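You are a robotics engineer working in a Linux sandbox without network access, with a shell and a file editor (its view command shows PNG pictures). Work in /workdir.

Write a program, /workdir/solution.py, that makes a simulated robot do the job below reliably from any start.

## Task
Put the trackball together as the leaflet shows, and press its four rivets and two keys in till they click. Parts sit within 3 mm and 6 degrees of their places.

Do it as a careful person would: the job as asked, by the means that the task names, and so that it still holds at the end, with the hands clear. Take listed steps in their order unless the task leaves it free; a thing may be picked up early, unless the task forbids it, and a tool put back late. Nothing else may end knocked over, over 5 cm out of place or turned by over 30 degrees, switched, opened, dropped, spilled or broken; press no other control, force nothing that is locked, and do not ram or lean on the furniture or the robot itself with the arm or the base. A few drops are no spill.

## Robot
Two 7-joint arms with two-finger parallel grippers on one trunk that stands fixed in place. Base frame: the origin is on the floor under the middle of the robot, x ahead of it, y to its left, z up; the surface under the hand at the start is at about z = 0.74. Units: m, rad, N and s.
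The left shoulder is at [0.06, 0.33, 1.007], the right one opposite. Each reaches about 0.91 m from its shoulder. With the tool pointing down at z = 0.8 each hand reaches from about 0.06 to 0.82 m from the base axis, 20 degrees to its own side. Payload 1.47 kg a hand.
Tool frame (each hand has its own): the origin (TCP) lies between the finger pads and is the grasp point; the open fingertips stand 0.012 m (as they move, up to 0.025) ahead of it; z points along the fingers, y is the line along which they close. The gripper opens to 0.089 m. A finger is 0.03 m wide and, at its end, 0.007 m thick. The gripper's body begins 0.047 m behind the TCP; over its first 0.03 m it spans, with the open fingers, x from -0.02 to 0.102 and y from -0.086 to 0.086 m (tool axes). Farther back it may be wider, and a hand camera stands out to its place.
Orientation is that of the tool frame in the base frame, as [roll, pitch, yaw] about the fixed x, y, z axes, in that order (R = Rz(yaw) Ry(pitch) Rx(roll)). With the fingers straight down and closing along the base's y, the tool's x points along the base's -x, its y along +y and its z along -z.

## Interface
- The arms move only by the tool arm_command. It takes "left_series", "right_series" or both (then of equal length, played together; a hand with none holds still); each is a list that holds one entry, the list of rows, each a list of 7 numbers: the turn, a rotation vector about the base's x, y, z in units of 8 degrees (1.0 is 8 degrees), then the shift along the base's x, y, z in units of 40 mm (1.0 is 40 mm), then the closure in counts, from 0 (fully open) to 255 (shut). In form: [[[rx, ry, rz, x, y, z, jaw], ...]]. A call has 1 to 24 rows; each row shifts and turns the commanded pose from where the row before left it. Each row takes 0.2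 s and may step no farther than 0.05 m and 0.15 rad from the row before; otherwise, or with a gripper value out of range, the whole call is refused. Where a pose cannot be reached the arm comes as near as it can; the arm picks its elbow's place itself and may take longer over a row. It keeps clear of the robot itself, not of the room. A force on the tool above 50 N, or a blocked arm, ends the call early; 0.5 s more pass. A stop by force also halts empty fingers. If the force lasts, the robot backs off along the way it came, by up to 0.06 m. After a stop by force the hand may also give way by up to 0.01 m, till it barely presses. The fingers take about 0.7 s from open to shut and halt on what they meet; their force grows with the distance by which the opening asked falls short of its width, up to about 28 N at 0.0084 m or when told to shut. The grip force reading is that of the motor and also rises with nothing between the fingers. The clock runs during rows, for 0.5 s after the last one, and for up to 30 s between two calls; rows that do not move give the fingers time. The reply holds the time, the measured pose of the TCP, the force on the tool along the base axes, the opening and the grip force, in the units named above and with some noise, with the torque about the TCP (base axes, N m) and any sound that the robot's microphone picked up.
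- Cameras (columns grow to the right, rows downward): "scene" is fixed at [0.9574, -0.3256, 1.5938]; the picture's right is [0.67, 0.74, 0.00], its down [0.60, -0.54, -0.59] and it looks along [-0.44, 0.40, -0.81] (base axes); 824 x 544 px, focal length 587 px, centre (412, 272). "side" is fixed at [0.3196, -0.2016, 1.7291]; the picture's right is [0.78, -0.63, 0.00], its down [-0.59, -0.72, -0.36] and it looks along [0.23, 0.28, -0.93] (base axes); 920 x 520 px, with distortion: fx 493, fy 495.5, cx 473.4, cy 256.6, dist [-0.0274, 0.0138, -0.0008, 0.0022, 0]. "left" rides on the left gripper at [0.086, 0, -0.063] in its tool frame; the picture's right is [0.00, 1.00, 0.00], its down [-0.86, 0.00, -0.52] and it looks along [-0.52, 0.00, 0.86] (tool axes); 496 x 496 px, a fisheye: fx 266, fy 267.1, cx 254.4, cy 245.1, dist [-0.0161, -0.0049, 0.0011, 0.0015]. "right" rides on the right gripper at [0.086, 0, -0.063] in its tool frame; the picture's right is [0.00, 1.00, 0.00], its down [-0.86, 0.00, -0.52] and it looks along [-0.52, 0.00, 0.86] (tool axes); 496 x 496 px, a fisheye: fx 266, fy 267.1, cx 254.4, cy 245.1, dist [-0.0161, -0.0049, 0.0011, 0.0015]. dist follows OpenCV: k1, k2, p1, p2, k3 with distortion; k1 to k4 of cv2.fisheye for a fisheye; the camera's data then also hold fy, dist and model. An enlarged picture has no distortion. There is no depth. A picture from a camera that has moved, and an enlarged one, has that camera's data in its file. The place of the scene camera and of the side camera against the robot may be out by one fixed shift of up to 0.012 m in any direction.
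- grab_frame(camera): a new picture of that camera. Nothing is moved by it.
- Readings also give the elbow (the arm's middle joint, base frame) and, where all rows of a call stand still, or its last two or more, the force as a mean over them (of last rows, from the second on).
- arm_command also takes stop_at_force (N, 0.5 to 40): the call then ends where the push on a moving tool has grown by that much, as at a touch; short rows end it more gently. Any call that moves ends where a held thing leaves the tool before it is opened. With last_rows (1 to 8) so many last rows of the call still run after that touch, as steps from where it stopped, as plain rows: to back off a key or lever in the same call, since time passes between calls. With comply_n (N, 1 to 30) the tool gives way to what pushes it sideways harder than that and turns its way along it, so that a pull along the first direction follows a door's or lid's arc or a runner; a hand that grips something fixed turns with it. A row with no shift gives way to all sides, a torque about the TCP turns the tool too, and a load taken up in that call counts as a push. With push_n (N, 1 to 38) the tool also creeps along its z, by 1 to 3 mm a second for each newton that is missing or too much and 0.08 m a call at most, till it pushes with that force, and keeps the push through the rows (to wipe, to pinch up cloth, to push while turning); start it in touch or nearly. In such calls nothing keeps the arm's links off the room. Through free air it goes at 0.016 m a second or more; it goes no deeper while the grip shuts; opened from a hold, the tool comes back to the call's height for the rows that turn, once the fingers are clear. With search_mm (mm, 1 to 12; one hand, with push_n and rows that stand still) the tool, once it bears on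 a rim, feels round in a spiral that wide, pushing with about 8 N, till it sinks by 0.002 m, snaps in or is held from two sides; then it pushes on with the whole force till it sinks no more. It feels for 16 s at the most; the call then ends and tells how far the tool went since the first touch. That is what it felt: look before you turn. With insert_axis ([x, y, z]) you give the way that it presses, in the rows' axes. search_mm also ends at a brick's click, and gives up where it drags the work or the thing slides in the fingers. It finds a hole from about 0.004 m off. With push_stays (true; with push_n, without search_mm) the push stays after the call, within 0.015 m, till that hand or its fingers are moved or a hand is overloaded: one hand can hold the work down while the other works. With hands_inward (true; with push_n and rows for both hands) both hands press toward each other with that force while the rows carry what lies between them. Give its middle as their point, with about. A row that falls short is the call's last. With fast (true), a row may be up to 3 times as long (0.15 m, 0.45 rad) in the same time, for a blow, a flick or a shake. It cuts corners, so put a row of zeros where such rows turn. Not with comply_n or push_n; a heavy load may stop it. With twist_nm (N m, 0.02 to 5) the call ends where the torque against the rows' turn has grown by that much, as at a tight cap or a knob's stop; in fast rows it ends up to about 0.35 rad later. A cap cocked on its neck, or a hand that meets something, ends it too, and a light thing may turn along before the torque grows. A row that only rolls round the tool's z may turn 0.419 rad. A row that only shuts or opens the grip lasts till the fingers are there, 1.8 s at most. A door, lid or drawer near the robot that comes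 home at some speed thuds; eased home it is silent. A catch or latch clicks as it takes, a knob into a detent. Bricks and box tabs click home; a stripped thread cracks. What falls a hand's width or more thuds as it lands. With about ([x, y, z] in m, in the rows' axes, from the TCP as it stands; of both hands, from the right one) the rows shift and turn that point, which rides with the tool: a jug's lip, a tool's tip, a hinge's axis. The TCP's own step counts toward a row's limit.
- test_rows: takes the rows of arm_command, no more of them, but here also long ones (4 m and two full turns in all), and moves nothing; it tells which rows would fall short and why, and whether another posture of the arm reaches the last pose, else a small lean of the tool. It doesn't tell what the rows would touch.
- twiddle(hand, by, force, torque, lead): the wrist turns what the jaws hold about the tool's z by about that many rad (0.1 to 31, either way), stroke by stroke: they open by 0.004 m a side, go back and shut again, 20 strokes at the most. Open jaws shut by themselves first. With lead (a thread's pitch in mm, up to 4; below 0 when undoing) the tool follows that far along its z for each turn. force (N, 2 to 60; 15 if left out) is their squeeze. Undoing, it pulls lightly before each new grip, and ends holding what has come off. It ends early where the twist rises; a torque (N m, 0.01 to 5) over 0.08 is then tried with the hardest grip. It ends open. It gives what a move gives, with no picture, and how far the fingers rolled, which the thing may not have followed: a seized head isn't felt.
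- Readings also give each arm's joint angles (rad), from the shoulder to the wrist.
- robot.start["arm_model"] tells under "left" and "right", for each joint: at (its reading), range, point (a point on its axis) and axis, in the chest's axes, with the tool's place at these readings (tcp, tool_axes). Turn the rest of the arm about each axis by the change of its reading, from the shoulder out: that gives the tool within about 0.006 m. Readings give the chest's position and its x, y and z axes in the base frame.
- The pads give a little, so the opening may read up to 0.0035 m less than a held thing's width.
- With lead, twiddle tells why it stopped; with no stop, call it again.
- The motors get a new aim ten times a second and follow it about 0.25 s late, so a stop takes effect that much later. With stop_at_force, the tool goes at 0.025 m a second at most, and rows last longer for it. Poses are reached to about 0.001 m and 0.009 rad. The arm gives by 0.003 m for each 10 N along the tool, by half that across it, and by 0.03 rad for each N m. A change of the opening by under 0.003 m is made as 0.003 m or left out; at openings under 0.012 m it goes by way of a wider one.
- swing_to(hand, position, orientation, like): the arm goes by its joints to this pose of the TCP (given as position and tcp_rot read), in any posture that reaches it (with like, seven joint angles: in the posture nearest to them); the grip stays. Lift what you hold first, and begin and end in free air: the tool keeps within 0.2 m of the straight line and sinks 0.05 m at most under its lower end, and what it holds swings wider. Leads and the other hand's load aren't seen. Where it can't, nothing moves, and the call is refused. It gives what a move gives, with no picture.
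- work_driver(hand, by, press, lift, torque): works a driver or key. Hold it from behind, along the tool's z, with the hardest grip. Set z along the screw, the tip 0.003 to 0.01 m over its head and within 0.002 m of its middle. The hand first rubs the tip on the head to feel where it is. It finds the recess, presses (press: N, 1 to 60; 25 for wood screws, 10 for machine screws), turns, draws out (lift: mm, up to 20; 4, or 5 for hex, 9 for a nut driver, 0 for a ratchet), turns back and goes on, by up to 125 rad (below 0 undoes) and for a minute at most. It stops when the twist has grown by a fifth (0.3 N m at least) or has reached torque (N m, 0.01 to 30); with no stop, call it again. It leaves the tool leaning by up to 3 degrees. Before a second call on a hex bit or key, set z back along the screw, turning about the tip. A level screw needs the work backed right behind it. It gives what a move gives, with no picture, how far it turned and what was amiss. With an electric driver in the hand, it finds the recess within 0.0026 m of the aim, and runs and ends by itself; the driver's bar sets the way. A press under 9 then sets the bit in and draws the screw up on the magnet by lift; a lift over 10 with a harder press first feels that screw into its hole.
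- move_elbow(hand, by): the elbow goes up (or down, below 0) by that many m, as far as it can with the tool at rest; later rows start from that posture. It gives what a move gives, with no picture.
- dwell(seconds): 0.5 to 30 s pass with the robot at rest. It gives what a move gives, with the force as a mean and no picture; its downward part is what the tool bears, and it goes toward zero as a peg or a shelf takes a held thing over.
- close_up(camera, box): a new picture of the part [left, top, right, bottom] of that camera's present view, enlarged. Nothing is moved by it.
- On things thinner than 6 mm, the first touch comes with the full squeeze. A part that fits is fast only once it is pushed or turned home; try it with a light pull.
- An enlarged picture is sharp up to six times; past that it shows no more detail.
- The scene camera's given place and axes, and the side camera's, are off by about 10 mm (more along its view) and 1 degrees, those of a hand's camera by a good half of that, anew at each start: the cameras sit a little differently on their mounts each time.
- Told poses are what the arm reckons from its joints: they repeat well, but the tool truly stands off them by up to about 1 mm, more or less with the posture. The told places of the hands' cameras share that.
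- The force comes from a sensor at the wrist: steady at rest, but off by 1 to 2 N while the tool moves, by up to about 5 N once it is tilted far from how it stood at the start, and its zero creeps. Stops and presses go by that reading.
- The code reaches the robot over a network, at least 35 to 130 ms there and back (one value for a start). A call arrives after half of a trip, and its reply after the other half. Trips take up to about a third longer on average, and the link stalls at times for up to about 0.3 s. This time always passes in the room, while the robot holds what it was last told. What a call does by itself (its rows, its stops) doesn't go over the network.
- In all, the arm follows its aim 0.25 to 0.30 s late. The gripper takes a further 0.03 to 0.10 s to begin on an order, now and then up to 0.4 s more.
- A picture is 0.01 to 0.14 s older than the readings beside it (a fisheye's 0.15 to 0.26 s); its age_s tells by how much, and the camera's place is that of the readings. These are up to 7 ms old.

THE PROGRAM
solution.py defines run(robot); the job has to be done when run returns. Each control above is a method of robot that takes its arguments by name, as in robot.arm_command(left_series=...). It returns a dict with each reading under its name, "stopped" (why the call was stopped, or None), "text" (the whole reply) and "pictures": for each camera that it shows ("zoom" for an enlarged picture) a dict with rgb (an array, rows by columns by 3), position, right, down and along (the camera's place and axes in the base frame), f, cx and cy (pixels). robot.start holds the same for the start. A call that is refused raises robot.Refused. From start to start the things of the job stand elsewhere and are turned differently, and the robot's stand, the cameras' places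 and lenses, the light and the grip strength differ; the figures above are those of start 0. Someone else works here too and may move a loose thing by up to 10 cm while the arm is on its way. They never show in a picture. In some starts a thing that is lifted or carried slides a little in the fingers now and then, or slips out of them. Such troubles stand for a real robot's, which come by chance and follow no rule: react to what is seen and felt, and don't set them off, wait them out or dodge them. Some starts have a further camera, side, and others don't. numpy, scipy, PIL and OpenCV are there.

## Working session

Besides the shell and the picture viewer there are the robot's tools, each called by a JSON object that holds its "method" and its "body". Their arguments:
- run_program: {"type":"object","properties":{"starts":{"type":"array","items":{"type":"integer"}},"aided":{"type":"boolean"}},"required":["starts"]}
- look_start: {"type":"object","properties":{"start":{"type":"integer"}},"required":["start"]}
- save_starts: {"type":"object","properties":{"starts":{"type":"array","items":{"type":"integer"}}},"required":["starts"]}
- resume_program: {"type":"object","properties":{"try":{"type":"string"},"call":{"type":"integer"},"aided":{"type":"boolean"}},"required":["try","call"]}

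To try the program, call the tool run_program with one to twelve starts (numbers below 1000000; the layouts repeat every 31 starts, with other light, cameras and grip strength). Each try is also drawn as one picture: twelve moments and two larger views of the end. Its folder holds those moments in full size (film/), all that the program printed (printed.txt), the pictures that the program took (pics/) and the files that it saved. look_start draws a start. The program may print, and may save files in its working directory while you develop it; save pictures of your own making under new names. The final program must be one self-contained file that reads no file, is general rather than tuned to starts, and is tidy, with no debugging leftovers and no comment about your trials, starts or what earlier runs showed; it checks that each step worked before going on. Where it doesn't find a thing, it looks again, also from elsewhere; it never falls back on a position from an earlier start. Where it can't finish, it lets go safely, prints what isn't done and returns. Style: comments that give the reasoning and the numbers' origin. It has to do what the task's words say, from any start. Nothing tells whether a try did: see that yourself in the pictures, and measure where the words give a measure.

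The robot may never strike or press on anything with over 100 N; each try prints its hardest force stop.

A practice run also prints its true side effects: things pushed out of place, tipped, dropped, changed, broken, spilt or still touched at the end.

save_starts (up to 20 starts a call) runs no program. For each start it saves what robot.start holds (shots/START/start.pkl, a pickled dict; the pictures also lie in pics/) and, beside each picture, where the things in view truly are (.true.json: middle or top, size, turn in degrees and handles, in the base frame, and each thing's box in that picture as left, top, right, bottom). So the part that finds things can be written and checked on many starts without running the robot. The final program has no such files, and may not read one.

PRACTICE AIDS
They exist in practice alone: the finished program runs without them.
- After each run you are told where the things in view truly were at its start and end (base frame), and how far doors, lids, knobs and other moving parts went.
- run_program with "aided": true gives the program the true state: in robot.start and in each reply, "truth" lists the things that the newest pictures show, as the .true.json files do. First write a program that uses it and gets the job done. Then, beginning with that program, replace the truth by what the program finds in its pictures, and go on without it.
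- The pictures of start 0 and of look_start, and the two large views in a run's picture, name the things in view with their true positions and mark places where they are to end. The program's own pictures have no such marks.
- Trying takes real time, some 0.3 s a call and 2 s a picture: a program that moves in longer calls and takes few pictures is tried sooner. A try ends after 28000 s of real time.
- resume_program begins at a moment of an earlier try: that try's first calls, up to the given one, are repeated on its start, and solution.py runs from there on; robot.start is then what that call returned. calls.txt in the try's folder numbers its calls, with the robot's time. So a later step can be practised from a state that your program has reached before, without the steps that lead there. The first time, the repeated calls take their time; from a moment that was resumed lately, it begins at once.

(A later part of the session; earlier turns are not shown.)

```bash
cd /workdir && cat src/a_geom.py src/b_solid.py src/c_kit.py
```

```text
import functools
import itertools

import cv2
import numpy as np
from scipy.optimize import least_squares
from scipy.spatial.transform import Rotation

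# ----------------------------------------------------------------------------------------------
# Poses and solids. Lengths are millimetres and angles degrees, except at the robot's interface.
# ----------------------------------------------------------------------------------------------

X, Y, Z = np.eye(3)
inv, norm = np.linalg.inv, np.linalg.norm


def pose(p=(0, 0, 0), R=np.eye(3)):
    T = np.eye(4)
    T[:3, :3], T[:3, 3] = R, p
    return T


def shift(x=0.0, y=0.0, z=0.0):
    return pose((x, y, z))


def turn(axis, degrees):
    return pose(R=cv2.Rodrigues(np.radians(degrees) * np.asarray(axis, float))[0])


def apply(T, points):
    """Points (..., 3) carried by one pose, or by a stack of poses (the stack's axis comes first)."""
    return points @ np.swapaxes(T[..., :3, :3], -1, -2) + (T[:3, 3] if T.ndim == 2 else T[..., None, :3, 3])


def nudge(T, step):
    """T shifted by step[:3] and turned about its own origin by step[3:] (rad), in the outer axes."""
    return pose(T[:3, 3] + step[:3], cv2.Rodrigues(np.array(step[3:], float))[0] @ T[:3, :3])


def gap_between(A, B):
    """The step that nudge() needs to bring A to B."""
    return np.r_[B[:3, 3] - A[:3, 3], Rotation.from_matrix(B[:3, :3] @ A[:3, :3].T).as_rotvec()]


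def unit(v):
    return v / np.maximum(norm(v, axis=-1, keepdims=True), 1e-9)


def angle(a, b):
    return np.degrees(np.arccos(np.clip((unit(a) * unit(b)).sum(-1), -1, 1)))


def spread(count):
    """Directions spread evenly over the sphere."""
    z = 1 - (2 * np.arange(count) + 1) / count
    around = np.arange(count) * np.pi * (3 - np.sqrt(5))
    return np.c_[np.sqrt(1 - z * z) * np.cos(around), np.sqrt(1 - z * z) * np.sin(around), z]


class Prism:
    """A box whose upright edges are rounded by r; with r at half its width it is a cylinder.
    `edges` names the edges worth looking for: t(op), b(ottom), s(ides). A hole is cut out of the
    prism before it, and only its top rim is looked for."""

    def __init__(self, T, half, r, colour, edges, hole=False):
        self.T, self.half, self.r = T, np.array(half, float), r
        self.colour, self.edges, self.hole = colour, edges, hole
        self.round = r >= max(half[:2]) - 1e-6

    def moved(self, T):
        return Prism(T @ self.T, self.half, self.r, self.colour, self.edges, self.hole)

    def rim(self, step):
        """Points round the cross-section, and the outward normals there."""
        points, normals = [], []
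        core = self.half[:2] - self.r
        for k in range(4):
            n, t = turn(Z, 90 * k)[:2, :2].T
            length = abs(t @ core)
            count = max(int(round(2 * length / step)), 2) if length > 0.5 else 0
            for s in (np.arange(count) + 0.5) / max(count, 1) * 2 - 1:
                points.append(n * (abs(n @ core) + self.r) + t * length * s)
                normals.append(n)
            count = max(int(round(1.57 * self.r / step)), 3) if self.r > 0 else 0
            for a in (np.arange(count) + 0.5) / max(count, 1) * np.pi / 2:
                normals.append(n * np.cos(a) + t * np.sin(a))
                points.append((n + t) * core + self.r * normals[-1])
        return np.pad(points, ((0, 0), (0, 1))), np.pad(normals, ((0, 0), (0, 1)))

    def distance(self, points):
        q = np.abs((points - self.T[:3, 3]) @ self.T[:3, :3]) - self.half
        a, b = q[..., 0] + self.r, q[..., 1] + self.r
        flat = np.hypot(np.maximum(a, 0), np.maximum(b, 0)) + np.minimum(np.maximum(a, b), 0) - self.r
        up = q[..., 2]
        return np.hypot(np.maximum(flat, 0), np.maximum(up, 0)) + np.minimum(np.maximum(flat, up), 0)


def box(x, y, z, colour=None, edges="tbs", r=0.0, hole=False, at=np.eye(4)):
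    """A prism over the ranges x, y, z; a single number stands for the range from minus to plus it."""
    low, high = np.array([(-v, v) if np.isscalar(v) else sorted(v) for v in (x, y, z)], float).T
    return Prism(at @ pose((low + high) / 2), (high - low) / 2, r, colour, "t" if hole and edges else edges, hole)


def rod(r, z, colour=None, edges="tbs", hole=False, at=np.eye(4)):
    return box(r, r, z, colour, edges, r, hole, at)


class Solid:
    """Prisms that make up one thing, with sample points on its edges (every `step` mm) and faces."""

    def __init__(self, prisms, step=2.0):
        self.prisms, self.step = prisms, step
        self.bodies = []
        for prism in prisms:
            if prism.hole:
                self.bodies[-1][1].append(prism)
            else:
                self.bodies.append((prism, []))
        self.frames = np.array([b.T for b, _ in self.bodies])
        self.halves = np.array([b.half for b, _ in self.bodies])
        self.rounds = np.array([b.round for b, _ in self.bodies])
        self.colours = np.array([COLOURS.index(b.colour) for b, _ in self.bodies])
        self.radius = (norm(self.frames[:, :3, 3], axis=1) + norm(self.halves, axis=1)).max()
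        self.sample_edges()
        self.sample_faces()

    def distance(self, points):
        result = np.full(points.shape[:-1], np.inf)
        for body, holes in self.bodies:
            d = body.distance(points)
            for hole in holes:
                d = np.maximum(d, -hole.distance(points))
            result = np.minimum(result, d)
        return result

    def sample_edges(self):
        """Each edge point has the normals of the two faces that meet there, and its body's number."""
        rows, self.barrels = [np.zeros((0, 10))], []
        for k, (body, holes) in enumerate(self.bodies):
            for prism in [body] + holes:
                rim, out = prism.rim(self.step)
                count = max(int(round(2 * prism.half[2] / self.step)), 1)
                heights = ((np.arange(count) + 0.5) / count * 2 - 1)[:, None] * prism.half[2] * Z
                found = [(rim + up * prism.half[2], -out if prism.hole else out, up)
                         for name, up in (("t", Z), ("b", -Z)) if name in prism.edges]
                if "s" in prism.edges and prism.r == 0:
                    found += [(heights + prism.half * (a, b, 0), a * X, b * Y) for a in (-1, 1) for b in (-1, 1)]
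                elif "s" in prism.edges:
                    self.barrels.append((k, heights))
                for p, n1, n2 in found:
                    R, zero = prism.T[:3, :3].T, np.zeros_like(p)
                    rows.append(np.c_[apply(prism.T, p), (zero + n1) @ R, (zero + n2) @ R, zero[:, 0] + k])
        self.edge = np.vstack(rows)

    def sample_faces(self):
        rows = []
        for k, (body, _) in enumerate(self.bodies):
            cells = [((np.arange(n) + 0.5) / n * 2 - 1) * h
                     for h, n in zip(body.half, np.maximum(np.round(1.4 * body.half / self.step), 1))]
            rim, out = body.rim(1.4 * self.step)
            flat = np.array([(a, b, 0) for a in cells[0] for b in cells[1]])
            found = [(rim + h * Z, out) for h in cells[2]]
            found += [(flat + up * body.half[2], 0 * flat + up) for up in (Z, -Z)]
            for p, n in found:
                rows.append(np.c_[apply(body.T, p), n @ body.T[:3, :3].T, np.full(len(p), k)])
        rows = np.vstack(rows)
        keep = (self.distance(rows[:, :3] + 0.3 * rows[:, 3:6]) > 0.1) & (self.distance(rows[:, :3]) < 0.05)
        self.face = rows[keep]

    def blocks(self, eye, points, own=None, grow=0.0):
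        """Whether the lines of sight from the eye to the points pass through a body other than their own."""
        R = self.frames[:, :3, :3]
        start = np.einsum("ki,kij->kj", eye - self.frames[:, :3, 3], R)[:, None]
        ray = (points - eye) @ R + 1e-9
        half = self.halves[:, None] + grow
        a, b = (-half - start) / ray, (half - start) / ray
        enter, leave = np.minimum(a, b).max(2), np.maximum(a, b).min(2)
        if self.rounds.any():
            s, d, r = start[self.rounds, :, :2], ray[self.rounds, :, :2], half[self.rounds, :, 0]
            dd, sd = (d * d).sum(2), (s * d).sum(2)
            root = np.sqrt(np.maximum(sd * sd - dd * ((s * s).sum(2) - r * r), 0))
            enter[self.rounds] = np.maximum(enter[self.rounds], (-sd - root) / dd)
            leave[self.rounds] = np.minimum(leave[self.rounds], (-sd + root) / dd)
        hit = (enter < leave) & (leave > 0) & (enter < 1 - 0.05 / norm(points - eye, axis=1))
        if own is not None:
            hit[own, np.arange(len(points))] = False
        return hit.any(0)

    def outline(self, eye):
        """The edge points seen from the eye, and the directions across the edges there."""
        p, n1, n2, own = self.edge[:, :3], self.edge[:, 3:6], self.edge[:, 6:9], self.edge[:, 9]
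        sight = unit(eye - p)
        c1, c2 = (n1 * sight).sum(1), (n2 * sight).sum(1)
        across = unit(np.cross(np.cross(n1, n2), sight))
        across *= np.sign((across * (n1 + n2)).sum(1) + 1e-9)[:, None]
        # A face seen edge-on would give two edges in one place; its far edge is left out.
        rows = [np.c_[p, across, own][np.maximum(c1, c2) > 0.06]]
        for k, heights in self.barrels:
            body = self.bodies[k][0]
            local = (eye - body.T[:3, 3]) @ body.T[:3, :3]
            far = np.hypot(local[0], local[1])
            if far > 1.5 * body.r:
                for a in np.arctan2(local[1], local[0]) + np.array([-1, 1]) * np.arccos(body.r / far):
                    n = np.array([np.cos(a), np.sin(a), 0])
                    p = heights + np.sign(n) * (body.half - body.r) + n * body.r
                    rows.append(np.c_[apply(body.T, p), np.tile(np.r_[body.T[:3, :3] @ n, k], (len(p), 1))])
        rows = np.vstack(rows)
        seen = ~self.blocks(eye, rows[:, :3], rows[:, 6].astype(int), -0.02)
        return rows[seen, :3], rows[seen, 3:6]

    def surface(self, eye):
        """The face points seen from the eye, with their colours and the share of the view that each takes."""
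        p, n, own = self.face[:, :3], self.face[:, 3:6], self.face[:, 6].astype(int)
        facing = (n * unit(eye - p)).sum(1)
        p, own, facing = p[facing > 0.15], own[facing > 0.15], facing[facing > 0.15]
        seen = ~self.blocks(eye, p, own, -0.02)
        return p[seen], self.colours[own[seen]], facing[seen]


class Sphere:
    """A ball, with the same means as a Solid."""

    def __init__(self, radius, colour):
        self.radius, self.colour = radius, COLOURS.index(colour)
        self.T, self.half, self.bodies = np.eye(4), np.full(3, radius), [(self, [])]
        self.face = np.c_[radius * spread(400), spread(400)]

    def distance(self, points):
        return norm(points, axis=-1) - self.radius

    def blocks(self, eye, points):
        ray = points - eye
        nearest = eye + ray * np.clip(-(ray @ eye) / (ray * ray).sum(1), 0, 1)[:, None]
        return norm(nearest, axis=1) < self.radius

    def outline(self, eye):
        first = unit(np.cross(eye, [0.36, 0.48, 0.8]))
        around, rise = np.linspace(0, 2 * np.pi, 90, endpoint=False)[:, None], self.radius / norm(eye)
        out = (first * np.cos(around) + np.cross(unit(eye), first) * np.sin(around)) * np.sqrt(1 - rise ** 2) + rise * unit(eye)
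        return self.radius * out, out

    def surface(self, eye):
        facing = self.face[:, 3:] @ unit(eye)
        return self.face[facing > 0.3, :3], np.full((facing > 0.3).sum(), self.colour), facing[facing > 0.3]


# ----------------------------------------------------------------------------------------------
# The kit and the gripper. All sizes come from fitting these shapes to enlarged pictures from several
# sides. The kit's frame has its origin on the board under the middle of the housing, z up, with
# the switch sockets toward -x.
# ----------------------------------------------------------------------------------------------

COLOURS = [None, "black", "white", "steel", "orange", "green", "yellow", "blue", "grey", "red"]
TABLE_Z = -10.0                                   # the board is 10 mm thick
ALONG_X = turn(Y, 90)                             # lays a rod along x
POSTS = [shift(61 * a, 63 * b) for a in (-1, 1) for b in (-1, 1)]
SWITCH_SOCKETS = [shift(-51, 30 * b) for b in (-1, 1)]
SENSOR_SOCKETS = [shift(55, -27) @ turn(Z, 90), shift(-15, 43) @ turn(Z, 180)]     # +y faces the wheel
ENCODER_CRADLES = [shift(37, -4) @ turn(Z, -90), shift(8, 25) @ turn(Z, 180)]      # +x faces the sensor
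IDLER_CRADLE = shift(-12.5, -24.5) @ turn(Z, -45)
BALL_XY, BALL_R = shift(8, -4), 28.5
FLOOR_Z, WALL_Z, COVER_HEIGHT = 7.6, 24.0, 33.0
COVER_Z = WALL_Z + COVER_HEIGHT


def cradle(at, base, colour):
    """Two seats for a roller's bearings, each a pedestal between two cheeks and an end wall."""
    prisms = []
    for a in (-1, 1):
        prisms += [box((17.5 * a, 20 * a), 10.7, (base, base + 12.5), colour, at=at),
                   box((11 * a, 17.5 * a), 8.5, (base, base + 8.4), colour, "t", at=at)]
        prisms += [box((11 * a, 17.5 * a), (8.5 * b, 10.7 * b), (base, base + 15.3), colour, at=at) for b in (-1, 1)]
    return prisms


def housing_shell():
    prisms = []
    for a in (-1, 1):
        prisms += [box((70 * a, 73 * a), 63, (0, WALL_Z), "white", "t"),
                   box(61, (72 * a, 75 * a), (0, WALL_Z), "white", "t")]
    for at in POSTS:
        prisms += [rod(7.5, (FLOOR_Z, 54.25), "white", "ts", at=at), rod(3.3, (40, 54.25), hole=True, at=at)]
    return prisms


def housing_inside():
    prisms = [box(70, 72, (0, FLOOR_Z), "grey", "")]
    for at in SWITCH_SOCKETS:
        prisms += [box(8.5, 12.5, (FLOOR_Z, 26), "white", at=at), box(6.5, 10.5, (19, 26), hole=True, at=at)]
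    for at in SENSOR_SOCKETS:
        prisms += [box(13.5, 7.5, (FLOOR_Z, 13), "white", at=at), box(11.5, 5.5, (FLOOR_Z, 13), hole=True, at=at)]
    for at in ENCODER_CRADLES + [IDLER_CRADLE]:
        prisms += cradle(at, FLOOR_Z, "white")
    return prisms


def roller():
    """A steel barrel with a bearing at each end; the bearings have red seals."""
    prisms = [rod(6, 12, "steel", "s", at=ALONG_X)]
    for a in (-1, 1):
        prisms += [rod(8, (12 * a, 17 * a), "steel", at=ALONG_X),
                   rod(6.4, (16.8 * a, 17.1 * a), "red", "t" if a > 0 else "b", at=ALONG_X)]
    return prisms


HOUSING = Solid(housing_shell() + housing_inside(), 2.5)
IDLER = Solid(roller(), 1.5)
ENCODER = Solid(roller() + [rod(1.5, (17, 22), "steel", "s", at=ALONG_X), rod(13, (22, 24), "black", at=ALONG_X)], 1.5)
SENSOR = Solid([box(11, 5, (-16, -9), "black"), box(11, 0.8, (-9, 16), "green"),
                box(7.2, (-4.8, -0.8), (4.5, 14.5), "white")]
               + [box((2.4 * a, 4.9 * a), (0.8, 9), (-2, 6), "black") for a in (-1, 1)], 1.5)
SWITCH = Solid([box(10, 6, (-10, 6), "orange"), rod(2.6, (6, 10), "white")], 1.5)
KEY = Solid([box(14.5, 10.5, (-10, 3), "white"), box(18, 14, (3, 5), "white"),
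             box(14, 10, (6.8, 10), "white", r=1.5)], 2.0)
RIVET = Solid([rod(7, (3.5, 11), "black"), rod(2.95, (-8.5, 3.5), "black", "s"),
               rod(1.5, (-11.5, -8.5), "black", "b")], 1.0)
COVER = Solid([box(73, 75, (0, COVER_HEIGHT), "blue", r=12), rod(27.5, (0, COVER_HEIGHT), hole=True, at=BALL_XY)]
              + [box(11.1, 15.1, (0, COVER_HEIGHT), hole=True, at=at) for at in SWITCH_SOCKETS]
              + [rod(3.2, (0, COVER_HEIGHT), hole=True, at=at) for at in POSTS], 3.0)

BALL = Sphere(BALL_R, "yellow")

# The housing is fixed on a board, which also bears spare cradles, a ring and a rack for rivets.
BOARD = Solid([box((-175, 125), 320, (TABLE_Z, 0), edges="")], 40)
FIXTURES = Solid([prism for y in (126, 198, 270) for prism in cradle(shift(65, y) @ turn(Z, 90), 0, "grey")]
                 + [rod(18, (0, 5), "grey", at=shift(-55, 135)), rod(14, (0, 5), hole=True, at=shift(-55, 135)),
                    box((-91, -69), (-287, -123), (0, 9.3), "grey")], 2.0)
# Beside the board stand a tray and the leaflet, an A3 sheet that leans back by 30 degrees.
TRAY = Solid([box(90, 70, (0, 44), "grey", "ts", r=13)], 5)
LEAFLET = Solid([box((0, 3), 210, (0, 297), "white", "bs", at=turn(Y, 30))], 8)

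PAD_HALF, PAD_LENGTH, PAD_CORNER = 15.5, 38.0, 4.0


def tip_of(gap):
    """How far the fingertips stand ahead of the TCP: they swing on 55 mm links, from 12 mm when
    open to 25 mm at an opening of 17.9 mm."""
    return np.sqrt(55.0 ** 2 - (gap / 2 - 8.93) ** 2) - 30.04


def fingers(gap):
    """The last 9 mm of a finger are the pad alone, 7 mm thick; behind that it is 13 mm."""
    tip, prisms = tip_of(gap), []
    for b in (-1, 1):
        upright = shift(0, b * (gap / 2 + 3.5), tip - PAD_LENGTH / 2) @ turn(X, -90)
        prisms += [box(PAD_HALF, PAD_LENGTH / 2, 3.5, "black", r=PAD_CORNER, at=upright),
                   box(10, (b * (gap / 2 + 7), b * (gap / 2 + 13)), (tip - PAD_LENGTH, tip - 9), "black", "")]
    return prisms


@functools.cache
def finger_solid(gap):
    return Solid(fingers(gap), 3.0)
```

```bash
cd /workdir && cat src/d_arm.py src/e_sight.py src/f_hand.py src/k_cell.py
```

```text
# ----------------------------------------------------------------------------------------------
# An arm's kinematics, from the model that the robot tells.
# ----------------------------------------------------------------------------------------------

class Arm:
    MIDDLE = np.array([0, 0.3, 0, 1.6, 0, 1.2, 0])        # elbow up, tool down in front of the shoulder

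    def __init__(self, start, side):
        model = start["arm_model"][side]
        chest = pose(1000 * np.array(start["chest position"]), np.array(start["chest axes"]).T)
        self.at, self.limits = np.array(model["at"]), np.array(model["range"])
        self.points = apply(chest, 1000 * np.array(model["point"]))
        self.axes = unit(np.array(model["axis"]) @ chest[:3, :3].T)
        self.tool = chest @ pose(1000 * np.array(model["tcp"]), np.array(model["tool_axes"]).T)
        self.crosses = [np.cross(np.eye(3), a) for a in self.axes]
        self.shoulder = self.points[1]
        self.span = norm(self.points[3] - self.shoulder) + norm(self.points[4] - self.points[3])
        wrist = apply(inv(self.tool), self.points[4])
        self.wrist_back, self.wrist_aside = -wrist[2], norm(wrist[:2])

    def forward(self, q):
        """For rows of joint angles: the tool's poses, and the joints' places and axes."""
        R, t, points, axes = np.tile(np.eye(3), (len(q), 1, 1)), np.zeros((len(q), 3)), [], []
        for j, K in enumerate(self.crosses):
            points.append(R @ self.points[j] + t)
            axes.append(R @ self.axes[j])
            a = (q[:, j] - self.at[j])[:, None, None]
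            R = R @ (np.eye(3) + np.sin(a) * K + (1 - np.cos(a)) * (K @ K))
            t = points[-1] - R @ self.points[j]
        T = np.tile(np.eye(4), (len(q), 1, 1))
        T[:, :3, :3], T[:, :3, 3] = R, t
        return T @ self.tool, np.stack(points, 1), np.stack(axes, 1)

    def solve(self, T, q, rounds=50):
        """Damped least squares from each row of q. The spare freedom keeps the arm's two roll joints
        small, so the elbow stays up. Returns the angles and whether they reach T."""
        for k in range(rounds):
            now, points, axes = self.forward(q)
            error = np.c_[(T[..., :3, 3] - now[:, :3, 3]) / 300,
                          Rotation.from_matrix(T[..., :3, :3] @ now[:, :3, :3].transpose(0, 2, 1)).as_rotvec()]
            J = np.concatenate([np.cross(axes, now[:, None, :3, 3] - points) / 300, axes], 2)
            pull = -q * [0, 0, 0.2, 0, 0.1, 0, 0] * (k < rounds - 20)
            wish = error - np.einsum("nji,nj->ni", J, pull)
            step = pull + (J @ np.linalg.solve(J.transpose(0, 2, 1) @ J + 1e-3 * np.eye(6), wish[..., None]))[..., 0]
            q = q + step * np.minimum(1, 0.3 / np.maximum(np.abs(step).max(1, keepdims=True), 1e-9))
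            q = np.clip(q, self.limits[:, 0] + 0.06, self.limits[:, 1] - 0.06)
        return q, norm(error, axis=1) < 2e-3

    def postures(self, T, now):
        """The sound postures that reach T, the nearest to the present one first."""
        seeds = np.tile(self.MIDDLE, (6, 1))
        seeds[:, 6] = np.linspace(-2.6, 2.6, 6)
        q, reached = self.solve(T, np.vstack([now, seeds]))
        q = q[reached & (np.abs(q[:, 2]) < 1.6) & (np.abs(q[:, 4]) < 2.2)]
        return q[np.argsort(np.abs(q - now).max(1) + 3 * np.abs(q[:, 2]) + np.abs(q[:, 4]))]

    def spare_reach(self, T):
        """How much farther (mm) the arm could stretch at these tool poses. The wrist's middle lies
        beside the tool's axis, and the last joint can turn it toward the shoulder."""
        back = T[..., :3, 3] - self.wrist_back * T[..., :3, 2] - self.shoulder
        along = (back * T[..., :3, 2]).sum(-1)
        aside = np.sqrt(np.maximum((back * back).sum(-1) - along ** 2, 0))
        return self.span - np.hypot(along, aside - self.wrist_aside)


# ----------------------------------------------------------------------------------------------
# Seeing: a known shape is first searched for over many poses, then fitted to the pictures' edges.
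# ----------------------------------------------------------------------------------------------

class View:
    """An enlarged picture, the pose T of its camera, and the solids that stand in the way."""

    def __init__(self, picture, T, gain, screens=()):
        self.rgb, self.T, self.gain, self.screens = picture["rgb"], T, gain, list(screens)
        self.f, self.middle = picture["f"], np.array([picture["cx"], picture["cy"]]) - 0.5

    @property
    def eye(self):
        return self.T[:3, 3]

    def project(self, points):
        local = (points - self.eye) @ self.T[:3, :3]
        return local[..., :2] / np.maximum(local[..., 2:], 1.0) * self.f + self.middle

    def shows(self, points, screens=()):
        u = self.project(points)
        seen = (u > 2).all(1) & (u < np.array(self.rgb.shape[1::-1]) - 3).all(1)
        for solid, T in self.screens + list(screens):
            if seen.any():
                seen[seen] = ~solid.blocks(apply(inv(T), self.eye), apply(inv(T), points[seen]))
        return seen

    def sample(self, u, blur):
        """Balanced colours at the pixels u (rows, columns, 2), smoothed over `blur` pixels."""
        image = cv2.GaussianBlur(self.rgb, (0, 0), max(blur, 0.6)).astype(np.float32)
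        return cv2.remap(image, u.astype(np.float32), None, cv2.INTER_LINEAR, None, cv2.BORDER_REPLICATE) * self.gain

    def edges_near(self, points, across, reach):
        """The colour steps on a line through each point: their offsets (mm) and strengths (0 to 1)."""
        u = self.project(points)
        sideways = self.project(points + across) - u
        along = self.project(points + 0.4 * unit(np.cross(across, points - self.eye))) - u
        scale = np.median(norm(sideways, axis=1))
        step = max(0.7 / scale, reach / 14)
        offsets = np.arange(-16, 17) * step
        lines = u[:, None] + offsets[:, None] * sideways[:, None]
        colours = self.sample(np.vstack([lines + k * along[:, None] for k in (-1, 0, 1)]), 0.7 * step * scale)
        colours = colours.reshape(3, len(u), -1, 3).mean(0)
        slope = norm(colours[:, 2:] - colours[:, :-2], axis=2)
        before, here, after = slope[:, :-2], slope[:, 1:-1], slope[:, 2:]
        between = np.clip(0.5 * (after - before) / np.maximum(2 * here - after - before, 1e-6), -0.5, 0.5)
        contrast = here / (colours[:, 2:-2].mean(2) + 15)
        # A step of an eighth of the brightness counts half; grain and the board's texture stay well below it.
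        return offsets[2:-2] + between * step, ((here > before) & (here >= after)) / (1 + (0.12 / (contrast + 1e-6)) ** 2)

    def visible_outline(self, solid, T, screens):
        points, across = solid.outline(apply(inv(T), self.eye))
        points, across = apply(T, points), across @ T[:3, :3].T
        seen = self.shows(points, screens)
        return points[seen], across[seen]

    def plan_view(self, centre, half, step):
        """The picture laid onto the level plane through `centre`, rows along x and columns along y."""
        ticks = np.arange(-half, half + 1) * step
        plane = centre + np.stack(np.meshgrid(ticks, ticks, [0.0], indexing="ij"), -1)[:, :, 0]
        return self.sample(self.project(plane), 0.5 * step * self.f / norm(centre - self.eye))


def fit(solid, T, views, reaches, screens=(), prior=None):
    """The pose near T at which the solid's edges lie on the pictures' edges, looked for within each
    of the `reaches` (mm) in turn. Every nearby colour step pulls, and the pull narrows, so that a
    shadow beside the true edge loses out. A prior is a pose and a 6 x 6 weight for gap_between()."""
    hold = 0.05 * np.diag([1, 1, 1] + [solid.radius ** 2] * 3)
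    for reach in reaches:
        found = []
        for view in views:
            points, across = view.visible_outline(solid, T, screens)
            if len(points):
                found.append((np.c_[across, np.cross(points - T[:3, 3], across)], *view.edges_near(points, across, reach)))
        if not found:
            break
        J, offsets, strengths = (np.vstack(column) for column in zip(*found))
        wish, weight = (gap_between(T, prior[0]), prior[1]) if prior else (np.zeros(6), 0 * hold)
        step = np.zeros(6)
        for width in reach * np.array([0.5, 0.5, 0.4, 0.4, 0.3, 0.3, 0.25, 0.25]):
            pull = strengths * np.exp(-0.5 * ((offsets - (J @ step)[:, None]) / width) ** 2)
            total = pull.sum(1) + 1e-9
            trust = total / (total + 0.3)
            step = np.linalg.solve(J.T @ (J * trust[:, None]) + hold + weight,
                                   J.T @ (trust * (pull * offsets).sum(1) / total) + weight @ wish)
        T = nudge(T, step)
    return T


def support(solid, T, view, tolerance, screens=()):
    """The share of the solid's visible edge points that have a colour step within the tolerance (mm),
    and the number of these points."""
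    points, across = view.visible_outline(solid, T, screens)
    if not len(points):
        return 0.0, 0
    offsets, strengths = view.edges_near(points, across, 3 * tolerance)
    return (strengths * np.exp(-0.5 * (offsets / tolerance) ** 2)).max(1).mean(), len(points)


SIGHTS, BINS = spread(160), 8


@functools.cache
def template(solid, sight):
    """A fixed number of edge points and of face points, as seen from one of the SIGHTS."""
    eye, count = 400 * SIGHTS[sight], int(40 + 1.5 * solid.radius)
    points, across = solid.outline(eye)
    faces, colours, facing = solid.surface(eye)
    some = np.linspace(0, len(points) - 1, count).astype(int)
    others = np.searchsorted(np.cumsum(facing) / facing.sum(), (np.arange(count) + 0.5) / count)
    return points[some], across[some], faces[others], colours[others]


def edge_maps(plan):
    """For each of BINS directions, how clear an edge runs across that direction at or beside a pixel."""
    gx, gy = cv2.Sobel(plan, -1, 0, 1) / 4, cv2.Sobel(plan, -1, 1, 0) / 4
    xx, yy, xy = (gx * gx).sum(2), (gy * gy).sum(2), (gx * gy).sum(2)
    contrast = np.hypot(xx - yy, 2 * xy) / (plan.mean(2) + 15) ** 2
    heading = np.arctan2(2 * xy, xx - yy)
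    return [cv2.dilate(contrast / (contrast + 0.15 ** 2) * np.maximum(np.cos(heading - 2 * np.pi * k / BINS), 0),
                       np.ones((3, 3))) for k in range(BINS)]


def search(solid, poses, views, centre, reach, step, tinted=True):
    """Tries each of the poses (given about x = y = 0) at every second pixel within `reach` mm of the
    centre. Returns the poses at their best places and their scores, the best first. On a level
    plane a sideways shift of the solid is the same shift of its picture, which makes this quick."""
    count = int(reach / (2 * step))
    border, side = int(2.2 * solid.radius / step), 2 * count + 1
    poses = shift(centre[0], centre[1]) @ poses
    turned, total = poses[:, :3, :3].transpose(0, 2, 1), 0
    for view in views:
        plan = view.plan_view(centre, 2 * count + border + 1, step)[1:, 1:]
        maps = (255 * np.array(edge_maps(plan) + (colour_maps(plan) if tinted else []))).astype(np.uint8)
        phases = np.array([[maps[:, a::2, b::2] for b in (0, 1)] for a in (0, 1)])
        windows = np.lib.stride_tricks.sliding_window_view(phases, (side, side), axis=(3, 4))
        sights = (np.einsum("nij,nj->ni", turned, view.eye - poses[:, :3, 3]) @ SIGHTS.T).argmax(1)
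        used, which = np.unique(sights, return_inverse=True)
        points, across, faces, colours = (np.array(a)[which] for a in zip(*(template(solid, k) for k in used)))
        across = across @ turned
        bins = np.round(np.arctan2(across[..., 1], across[..., 0]) / np.pi * BINS).astype(int) % BINS
        score = np.float32(1 / len(views))
        for local, layers in [(points, bins), (faces, BINS + colours)][:1 + tinted]:
            ray = apply(poses, local) - view.eye
            on_plane = view.eye[:2] + ray[..., :2] * (centre[2] - view.eye[2]) / ray[..., 2:]
            cells = np.clip(np.round((on_plane - centre[:2]) / step).astype(int) + border, 0, 2 * border)
            summed = np.zeros((len(poses), side, side), np.uint16)
            for layer, i, j in zip(layers.T, *cells.T):
                summed += windows[i % 2, j % 2, layer, i // 2, j // 2]
            score = score * summed / np.float32(255 * layers.shape[1])
        total = total + score.reshape(len(poses), -1)
    poses[:, :2, 3] += 2 * step * (np.c_[np.divmod(total.argmax(1), side)] - count)
    order = np.argsort(-total.max(1))
    return poses[order], total.max(1)[order]


# ----------------------------------------------------------------------------------------------
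# A hand: its readings, moves and camera, all in the kit's frame.
# ----------------------------------------------------------------------------------------------

class Trouble(Exception):
    """A step that did not work."""


# The opening (mm) that the fingers take at a closure, as measured with nothing between them.
CLOSURES = [255, 245, 235, 225, 215, 200, 175, 150, 100, 50, 0]
OPENINGS = [0.0, 3.9, 7.6, 10.9, 14.0, 19.0, 28.0, 36.7, 54.0, 72.0, 88.8]
CAMERA = np.array([86.0, 0.0, -63.0])


def camera_pose(picture):
    axes = np.c_[picture["right"], picture["down"], picture["along"]]
    return pose(1000 * np.array(picture["position"]), Rotation.from_matrix(axes).as_matrix())


def viewpoint(eye, aim, heading, off=15):
    """The tool's pose that puts its camera at `eye`, on the side `heading` (degrees about z), and
    sees `aim` at `off` degrees from the tool's z. The fingers begin to hide things at about 43."""
    sight = unit(np.array(aim, float) - eye)
    y = unit(np.cross(sight, turn(Z, heading)[:3, 0]))
    R = np.c_[np.cross(y, sight), y, sight] @ turn(Y, off)[:3, :3]
    return pose(eye - R @ CAMERA, R)


class Hand:
    def __init__(self, robot, side, readings):
        self.robot, self.side, self.readings = robot, side, readings
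        self.sign = 1 if side == "left" else -1
        self.arm = Arm(robot.start, side)
        self.base = np.eye(4)                     # the robot's base in the kit's frame, as this arm reckons it
        self.mount = np.eye(4)                    # the true camera in the frame of the told one
        self.gain = np.ones(3, np.float32)
        self.closure = 0
        self.lens = robot.start["pictures"][side]
        self.told_camera = inv(self.tool) @ camera_pose(self.lens)

    @property
    def tool(self):
        R = Rotation.from_euler("xyz", self.readings[self.side + "_tcp_rot"]).as_matrix()
        return self.base @ pose(1000 * np.array(self.readings[self.side + "_position"]), R)

    @property
    def joints(self):
        return np.array(self.readings[self.side + "_joint angles"])

    @property
    def gap(self):
        return 1000 * self.readings[self.side + "_finger_gap"]

    def call(self, control, **arguments):
        reply = getattr(self.robot, control)(**arguments)
        self.readings.update({name: value for name, value in reply.items() if name != "pictures"})
        return reply

    def postures(self, T):
        return self.arm.postures(inv(self.base) @ T, self.joints)

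    def spare_reach(self, T):
        return self.arm.spare_reach(inv(self.base) @ T)

    def swing(self, T, posture):
        T = inv(self.base) @ T
        try:
            reply = self.call("swing_to", hand=self.side, position=(T[:3, 3] / 1000).tolist(), like=posture.tolist(),
                              orientation=Rotation.from_matrix(T[:3, :3]).as_euler("xyz").tolist())
        except self.robot.Refused as refusal:
            raise Trouble(f"the {self.side} arm would not swing: {refusal}")
        if reply["stopped"]:
            raise Trouble(f"the {self.side} arm was stopped: {reply['stopped']}")

    def rows(self, path, speed):
        """Rows that lead from where the tool is through the poses of the path at `speed` mm/s."""
        rows, R = [], self.base[:3, :3].T
        for A, B in zip([self.tool] + path, path):
            step = gap_between(A, B)
            count = int(max(norm(step[:3]) / (0.2 * speed), norm(step[3:]) / 0.12)) + 1
            rows += [(np.r_[np.degrees(R @ step[3:]) / 8, R @ step[:3] / 40] / count).tolist() + [self.closure]] * count
        return rows

    def play(self, rows, **options):
        for k in range(0, len(rows), 24):
            reply = self.call("arm_command", **{self.side + "_series": [rows[k:k + 24]]}, **options)
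            if reply["stopped"]:
                break
        return reply

    def move(self, *path, speed=120, **options):
        return self.play(self.rows(list(path), speed), **options)

    def set_opening(self, opening):
        self.closure = int(round(np.interp(opening, OPENINGS, CLOSURES)))
        return self.play([[0] * 6 + [self.closure]])

    def settle(self, seconds=0.5):
        """A picture is up to 0.26 s older than the pose told with it, so the arm must have come to rest."""
        self.call("dwell", seconds=seconds)

    def enlarge(self, low, high):
        """A close-up of the part low..high of the image plane at distance 1. It spans its box's
        corners with the fisheye's bend taken out, so the box is inscribed in these corners."""
        corners = np.array([low, (low[0], high[1]), (high[0], low[1]), high])
        aside = norm(corners, axis=1, keepdims=True) + 1e-9
        bearing = np.arctan(aside)
        bent = bearing * (1 + np.polyval(np.r_[self.lens["dist"][::-1], 0], bearing ** 2))
        u = corners / aside * bent * self.lens["f"] + [self.lens["cx"], self.lens["cy"]]
        frame = np.r_[np.floor([u[:2, 0].max(), u[::2, 1].max()]), np.ceil([u[2:, 0].min(), u[1::2, 1].min()])]
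        frame = np.clip(frame, 0, len(self.lens["rgb"])).astype(int).tolist()
        return self.call("close_up", camera=self.side, box=frame)["pictures"]["zoom"]

    def look(self, points, tile=2.0):
        """A view that takes in the points, pieced together from close-ups `tile` wide at most. One
        0.3 wide is enlarged six times, the most that is sharp."""
        local = apply(inv(self.tool @ self.told_camera @ self.mount), points)
        flat = np.clip(local[:, :2] / np.maximum(local[:, 2:], 1), -0.95, 0.95)
        counts = np.ceil(np.ptp(flat, axis=0) / tile + 1e-6).astype(int)
        width = max((np.ptp(flat, axis=0) / counts).max(), 0.3)
        low = np.clip((flat.min(0) + flat.max(0) - counts * width) / 2, -1, 1 - counts * width)
        size = len(self.lens["rgb"])
        f, rgb = size / width, np.zeros((*(counts[::-1] * size), 3), np.float32)
        for cell in np.ndindex(*counts):
            piece = self.enlarge(low + width * (np.array(cell) - 0.02), low + width * (np.array(cell) + 1.02))
            scale = piece["f"] / f
            origin = np.array([piece["cx"], piece["cy"]]) - 0.5 + piece["f"] * low + scale / 2
            layer = cv2.warpAffine(np.dstack([piece["rgb"], np.ones((size, size))]).astype(np.float32),
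                                   np.c_[scale * np.eye(2), origin], rgb.shape[1::-1], None,
                                   cv2.INTER_CUBIC | cv2.WARP_INVERSE_MAP)
            # Each close-up is exposed anew; where it overlaps the ones before, it is matched to them.
            inside = np.abs(layer[..., 3] - 1) < 0.01
            shared = inside & rgb.any(2)
            exposure = rgb[shared].mean() / layer[shared, :3].mean() if shared.any() else 1.0
            own = np.zeros_like(inside)
            own[cell[1] * size:, cell[0] * size:][:size, :size] = True
            fill = inside & (own | ~shared)
            rgb[fill] = exposure * layer[fill, :3]
        rgb = np.clip(rgb + 0.5, 0, 255).astype(np.uint8)
        told = camera_pose(piece)
        view = View({"rgb": rgb, "f": f, "cx": -f * low[0], "cy": -f * low[1]}, self.base @ told @ self.mount,
                    self.gain, [(finger_solid(round(self.gap * 2) / 2), self.tool)])
        view.told = told
        return view


def square(centre, half):
    return np.array(centre, float) + half * np.array([(a, b, 0) for a in (-1, 1) for b in (-1, 1)])


class Cell:
    def __init__(self, robot):
        readings = dict(robot.start)
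        self.hands = [Hand(robot, side, readings) for side in ("left", "right")]
        self.views = []

    def go(self, hand, T):
        postures = hand.postures(T)
        if not len(postures):
            raise Trouble("out of reach")
        hand.swing(T, postures[0])

    def park(self, hand):
        self.go(hand, hand.base @ shift(300, 430 * hand.sign, 1050) @ turn(Z, 180 + 60 * hand.sign) @ turn(X, 180))

    def station(self, hand, eye, aim, heading):
        """Brings the camera to the eye, or as near to it as the arm reaches."""
        toward = unit(apply(hand.base, hand.arm.shoulder) - eye)
        for back in range(0, 300, 20):
            T = viewpoint(eye + back * toward * (1, 1, 0), aim, heading)
            if hand.spare_reach(T) > 15 and len(hand.postures(T)):
                self.go(hand, T)
                return hand.settle(0.8)
        raise Trouble("no view")

    def find_housing(self):
        hand = self.hands[0]
        turns = np.array([shift(z=750) @ turn(Z, a) for a in range(0, 360, 4)])
        for x, y in ((640, 0), (640, 200), (640, -200), (480, 0)):
            self.station(hand, np.array([x - 170, y / 2 + 80, 1140]), (x, y, 750), 215)
            view = hand.look(square((x, y, 750), 200), 0.95)
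            T = search(HOUSING, turns, [view], np.array([x, y, 768.0]), 170, 1.5, tinted=False)[0][0]
            T = fit(HOUSING, T, [view], (6, 4, 3, 2, 1.5))
            if support(HOUSING, T, view, 1.0)[0] > 0.55:
                for hand in self.hands:
                    hand.base = inv(pose(T[:3, 3]) @ turn(Z, np.degrees(np.arctan2(T[1, 0], T[0, 0]))))
                return
        raise Trouble("the housing was not found")

    def calibrate(self, hand, views):
        seen = []
        for view in views:
            turns = np.array([turn(Z, a) for a in (-2, 0, 2)])
            T = search(HOUSING, turns, [view], 18 * Z, 30, 1.0, tinted=False)[0][0]
            T = fit(HOUSING, T, [view], (5, 4, 3, 2, 1.5, 1, 0.7, 0.7))
            if support(HOUSING, T, view, 0.5)[0] > 0.5:
                seen.append((view.told, inv(view.T) @ T))
        if len(seen) < 3:
            raise Trouble(f"the {hand.side} camera could not be calibrated")

        def misfit(x):
            base, mount = nudge(hand.base, x[:6]), nudge(np.eye(4), x[6:])
            gaps = [gap_between(np.eye(4), base @ told @ mount @ housing) / np.repeat([0.3, 0.002], 3) for told, housing in seen]
            return np.concatenate(gaps + [x[3:5] / 0.002, x[6:] / np.repeat([6, 0.012], 3)])

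        x = least_squares(misfit, np.zeros(12), x_scale="jac").x
        hand.base, hand.mount = nudge(hand.base, x[:6]), nudge(np.eye(4), x[6:])

    def survey(self, hand):
        s, views = hand.sign, []
        area = np.array([(x, y * s, 0) for x in (-235, 225) for y in (-90, 440)], float)
        for eye, aim, heading in (((-240, 170, 360), (-60, 170, 0), 155), ((-70, 380, 350), (-20, 150, 0), 80),
                                  ((60, 190, 390), (-20, 160, 0), 5), ((-60, -30, 350), (-20, 110, 0), -40)):
            self.station(hand, np.array(eye) * (1, s, 1), np.array(aim) * (1, s, 1), heading * s)
            views.append(hand.look(area, 0.75))
        before = hand.base
        self.calibrate(hand, views)
        for view in views:
            view.T = hand.base @ view.told @ hand.mount
            view.screens = [(solid, hand.base @ inv(before) @ T) for solid, T in view.screens]
        self.views += views
```

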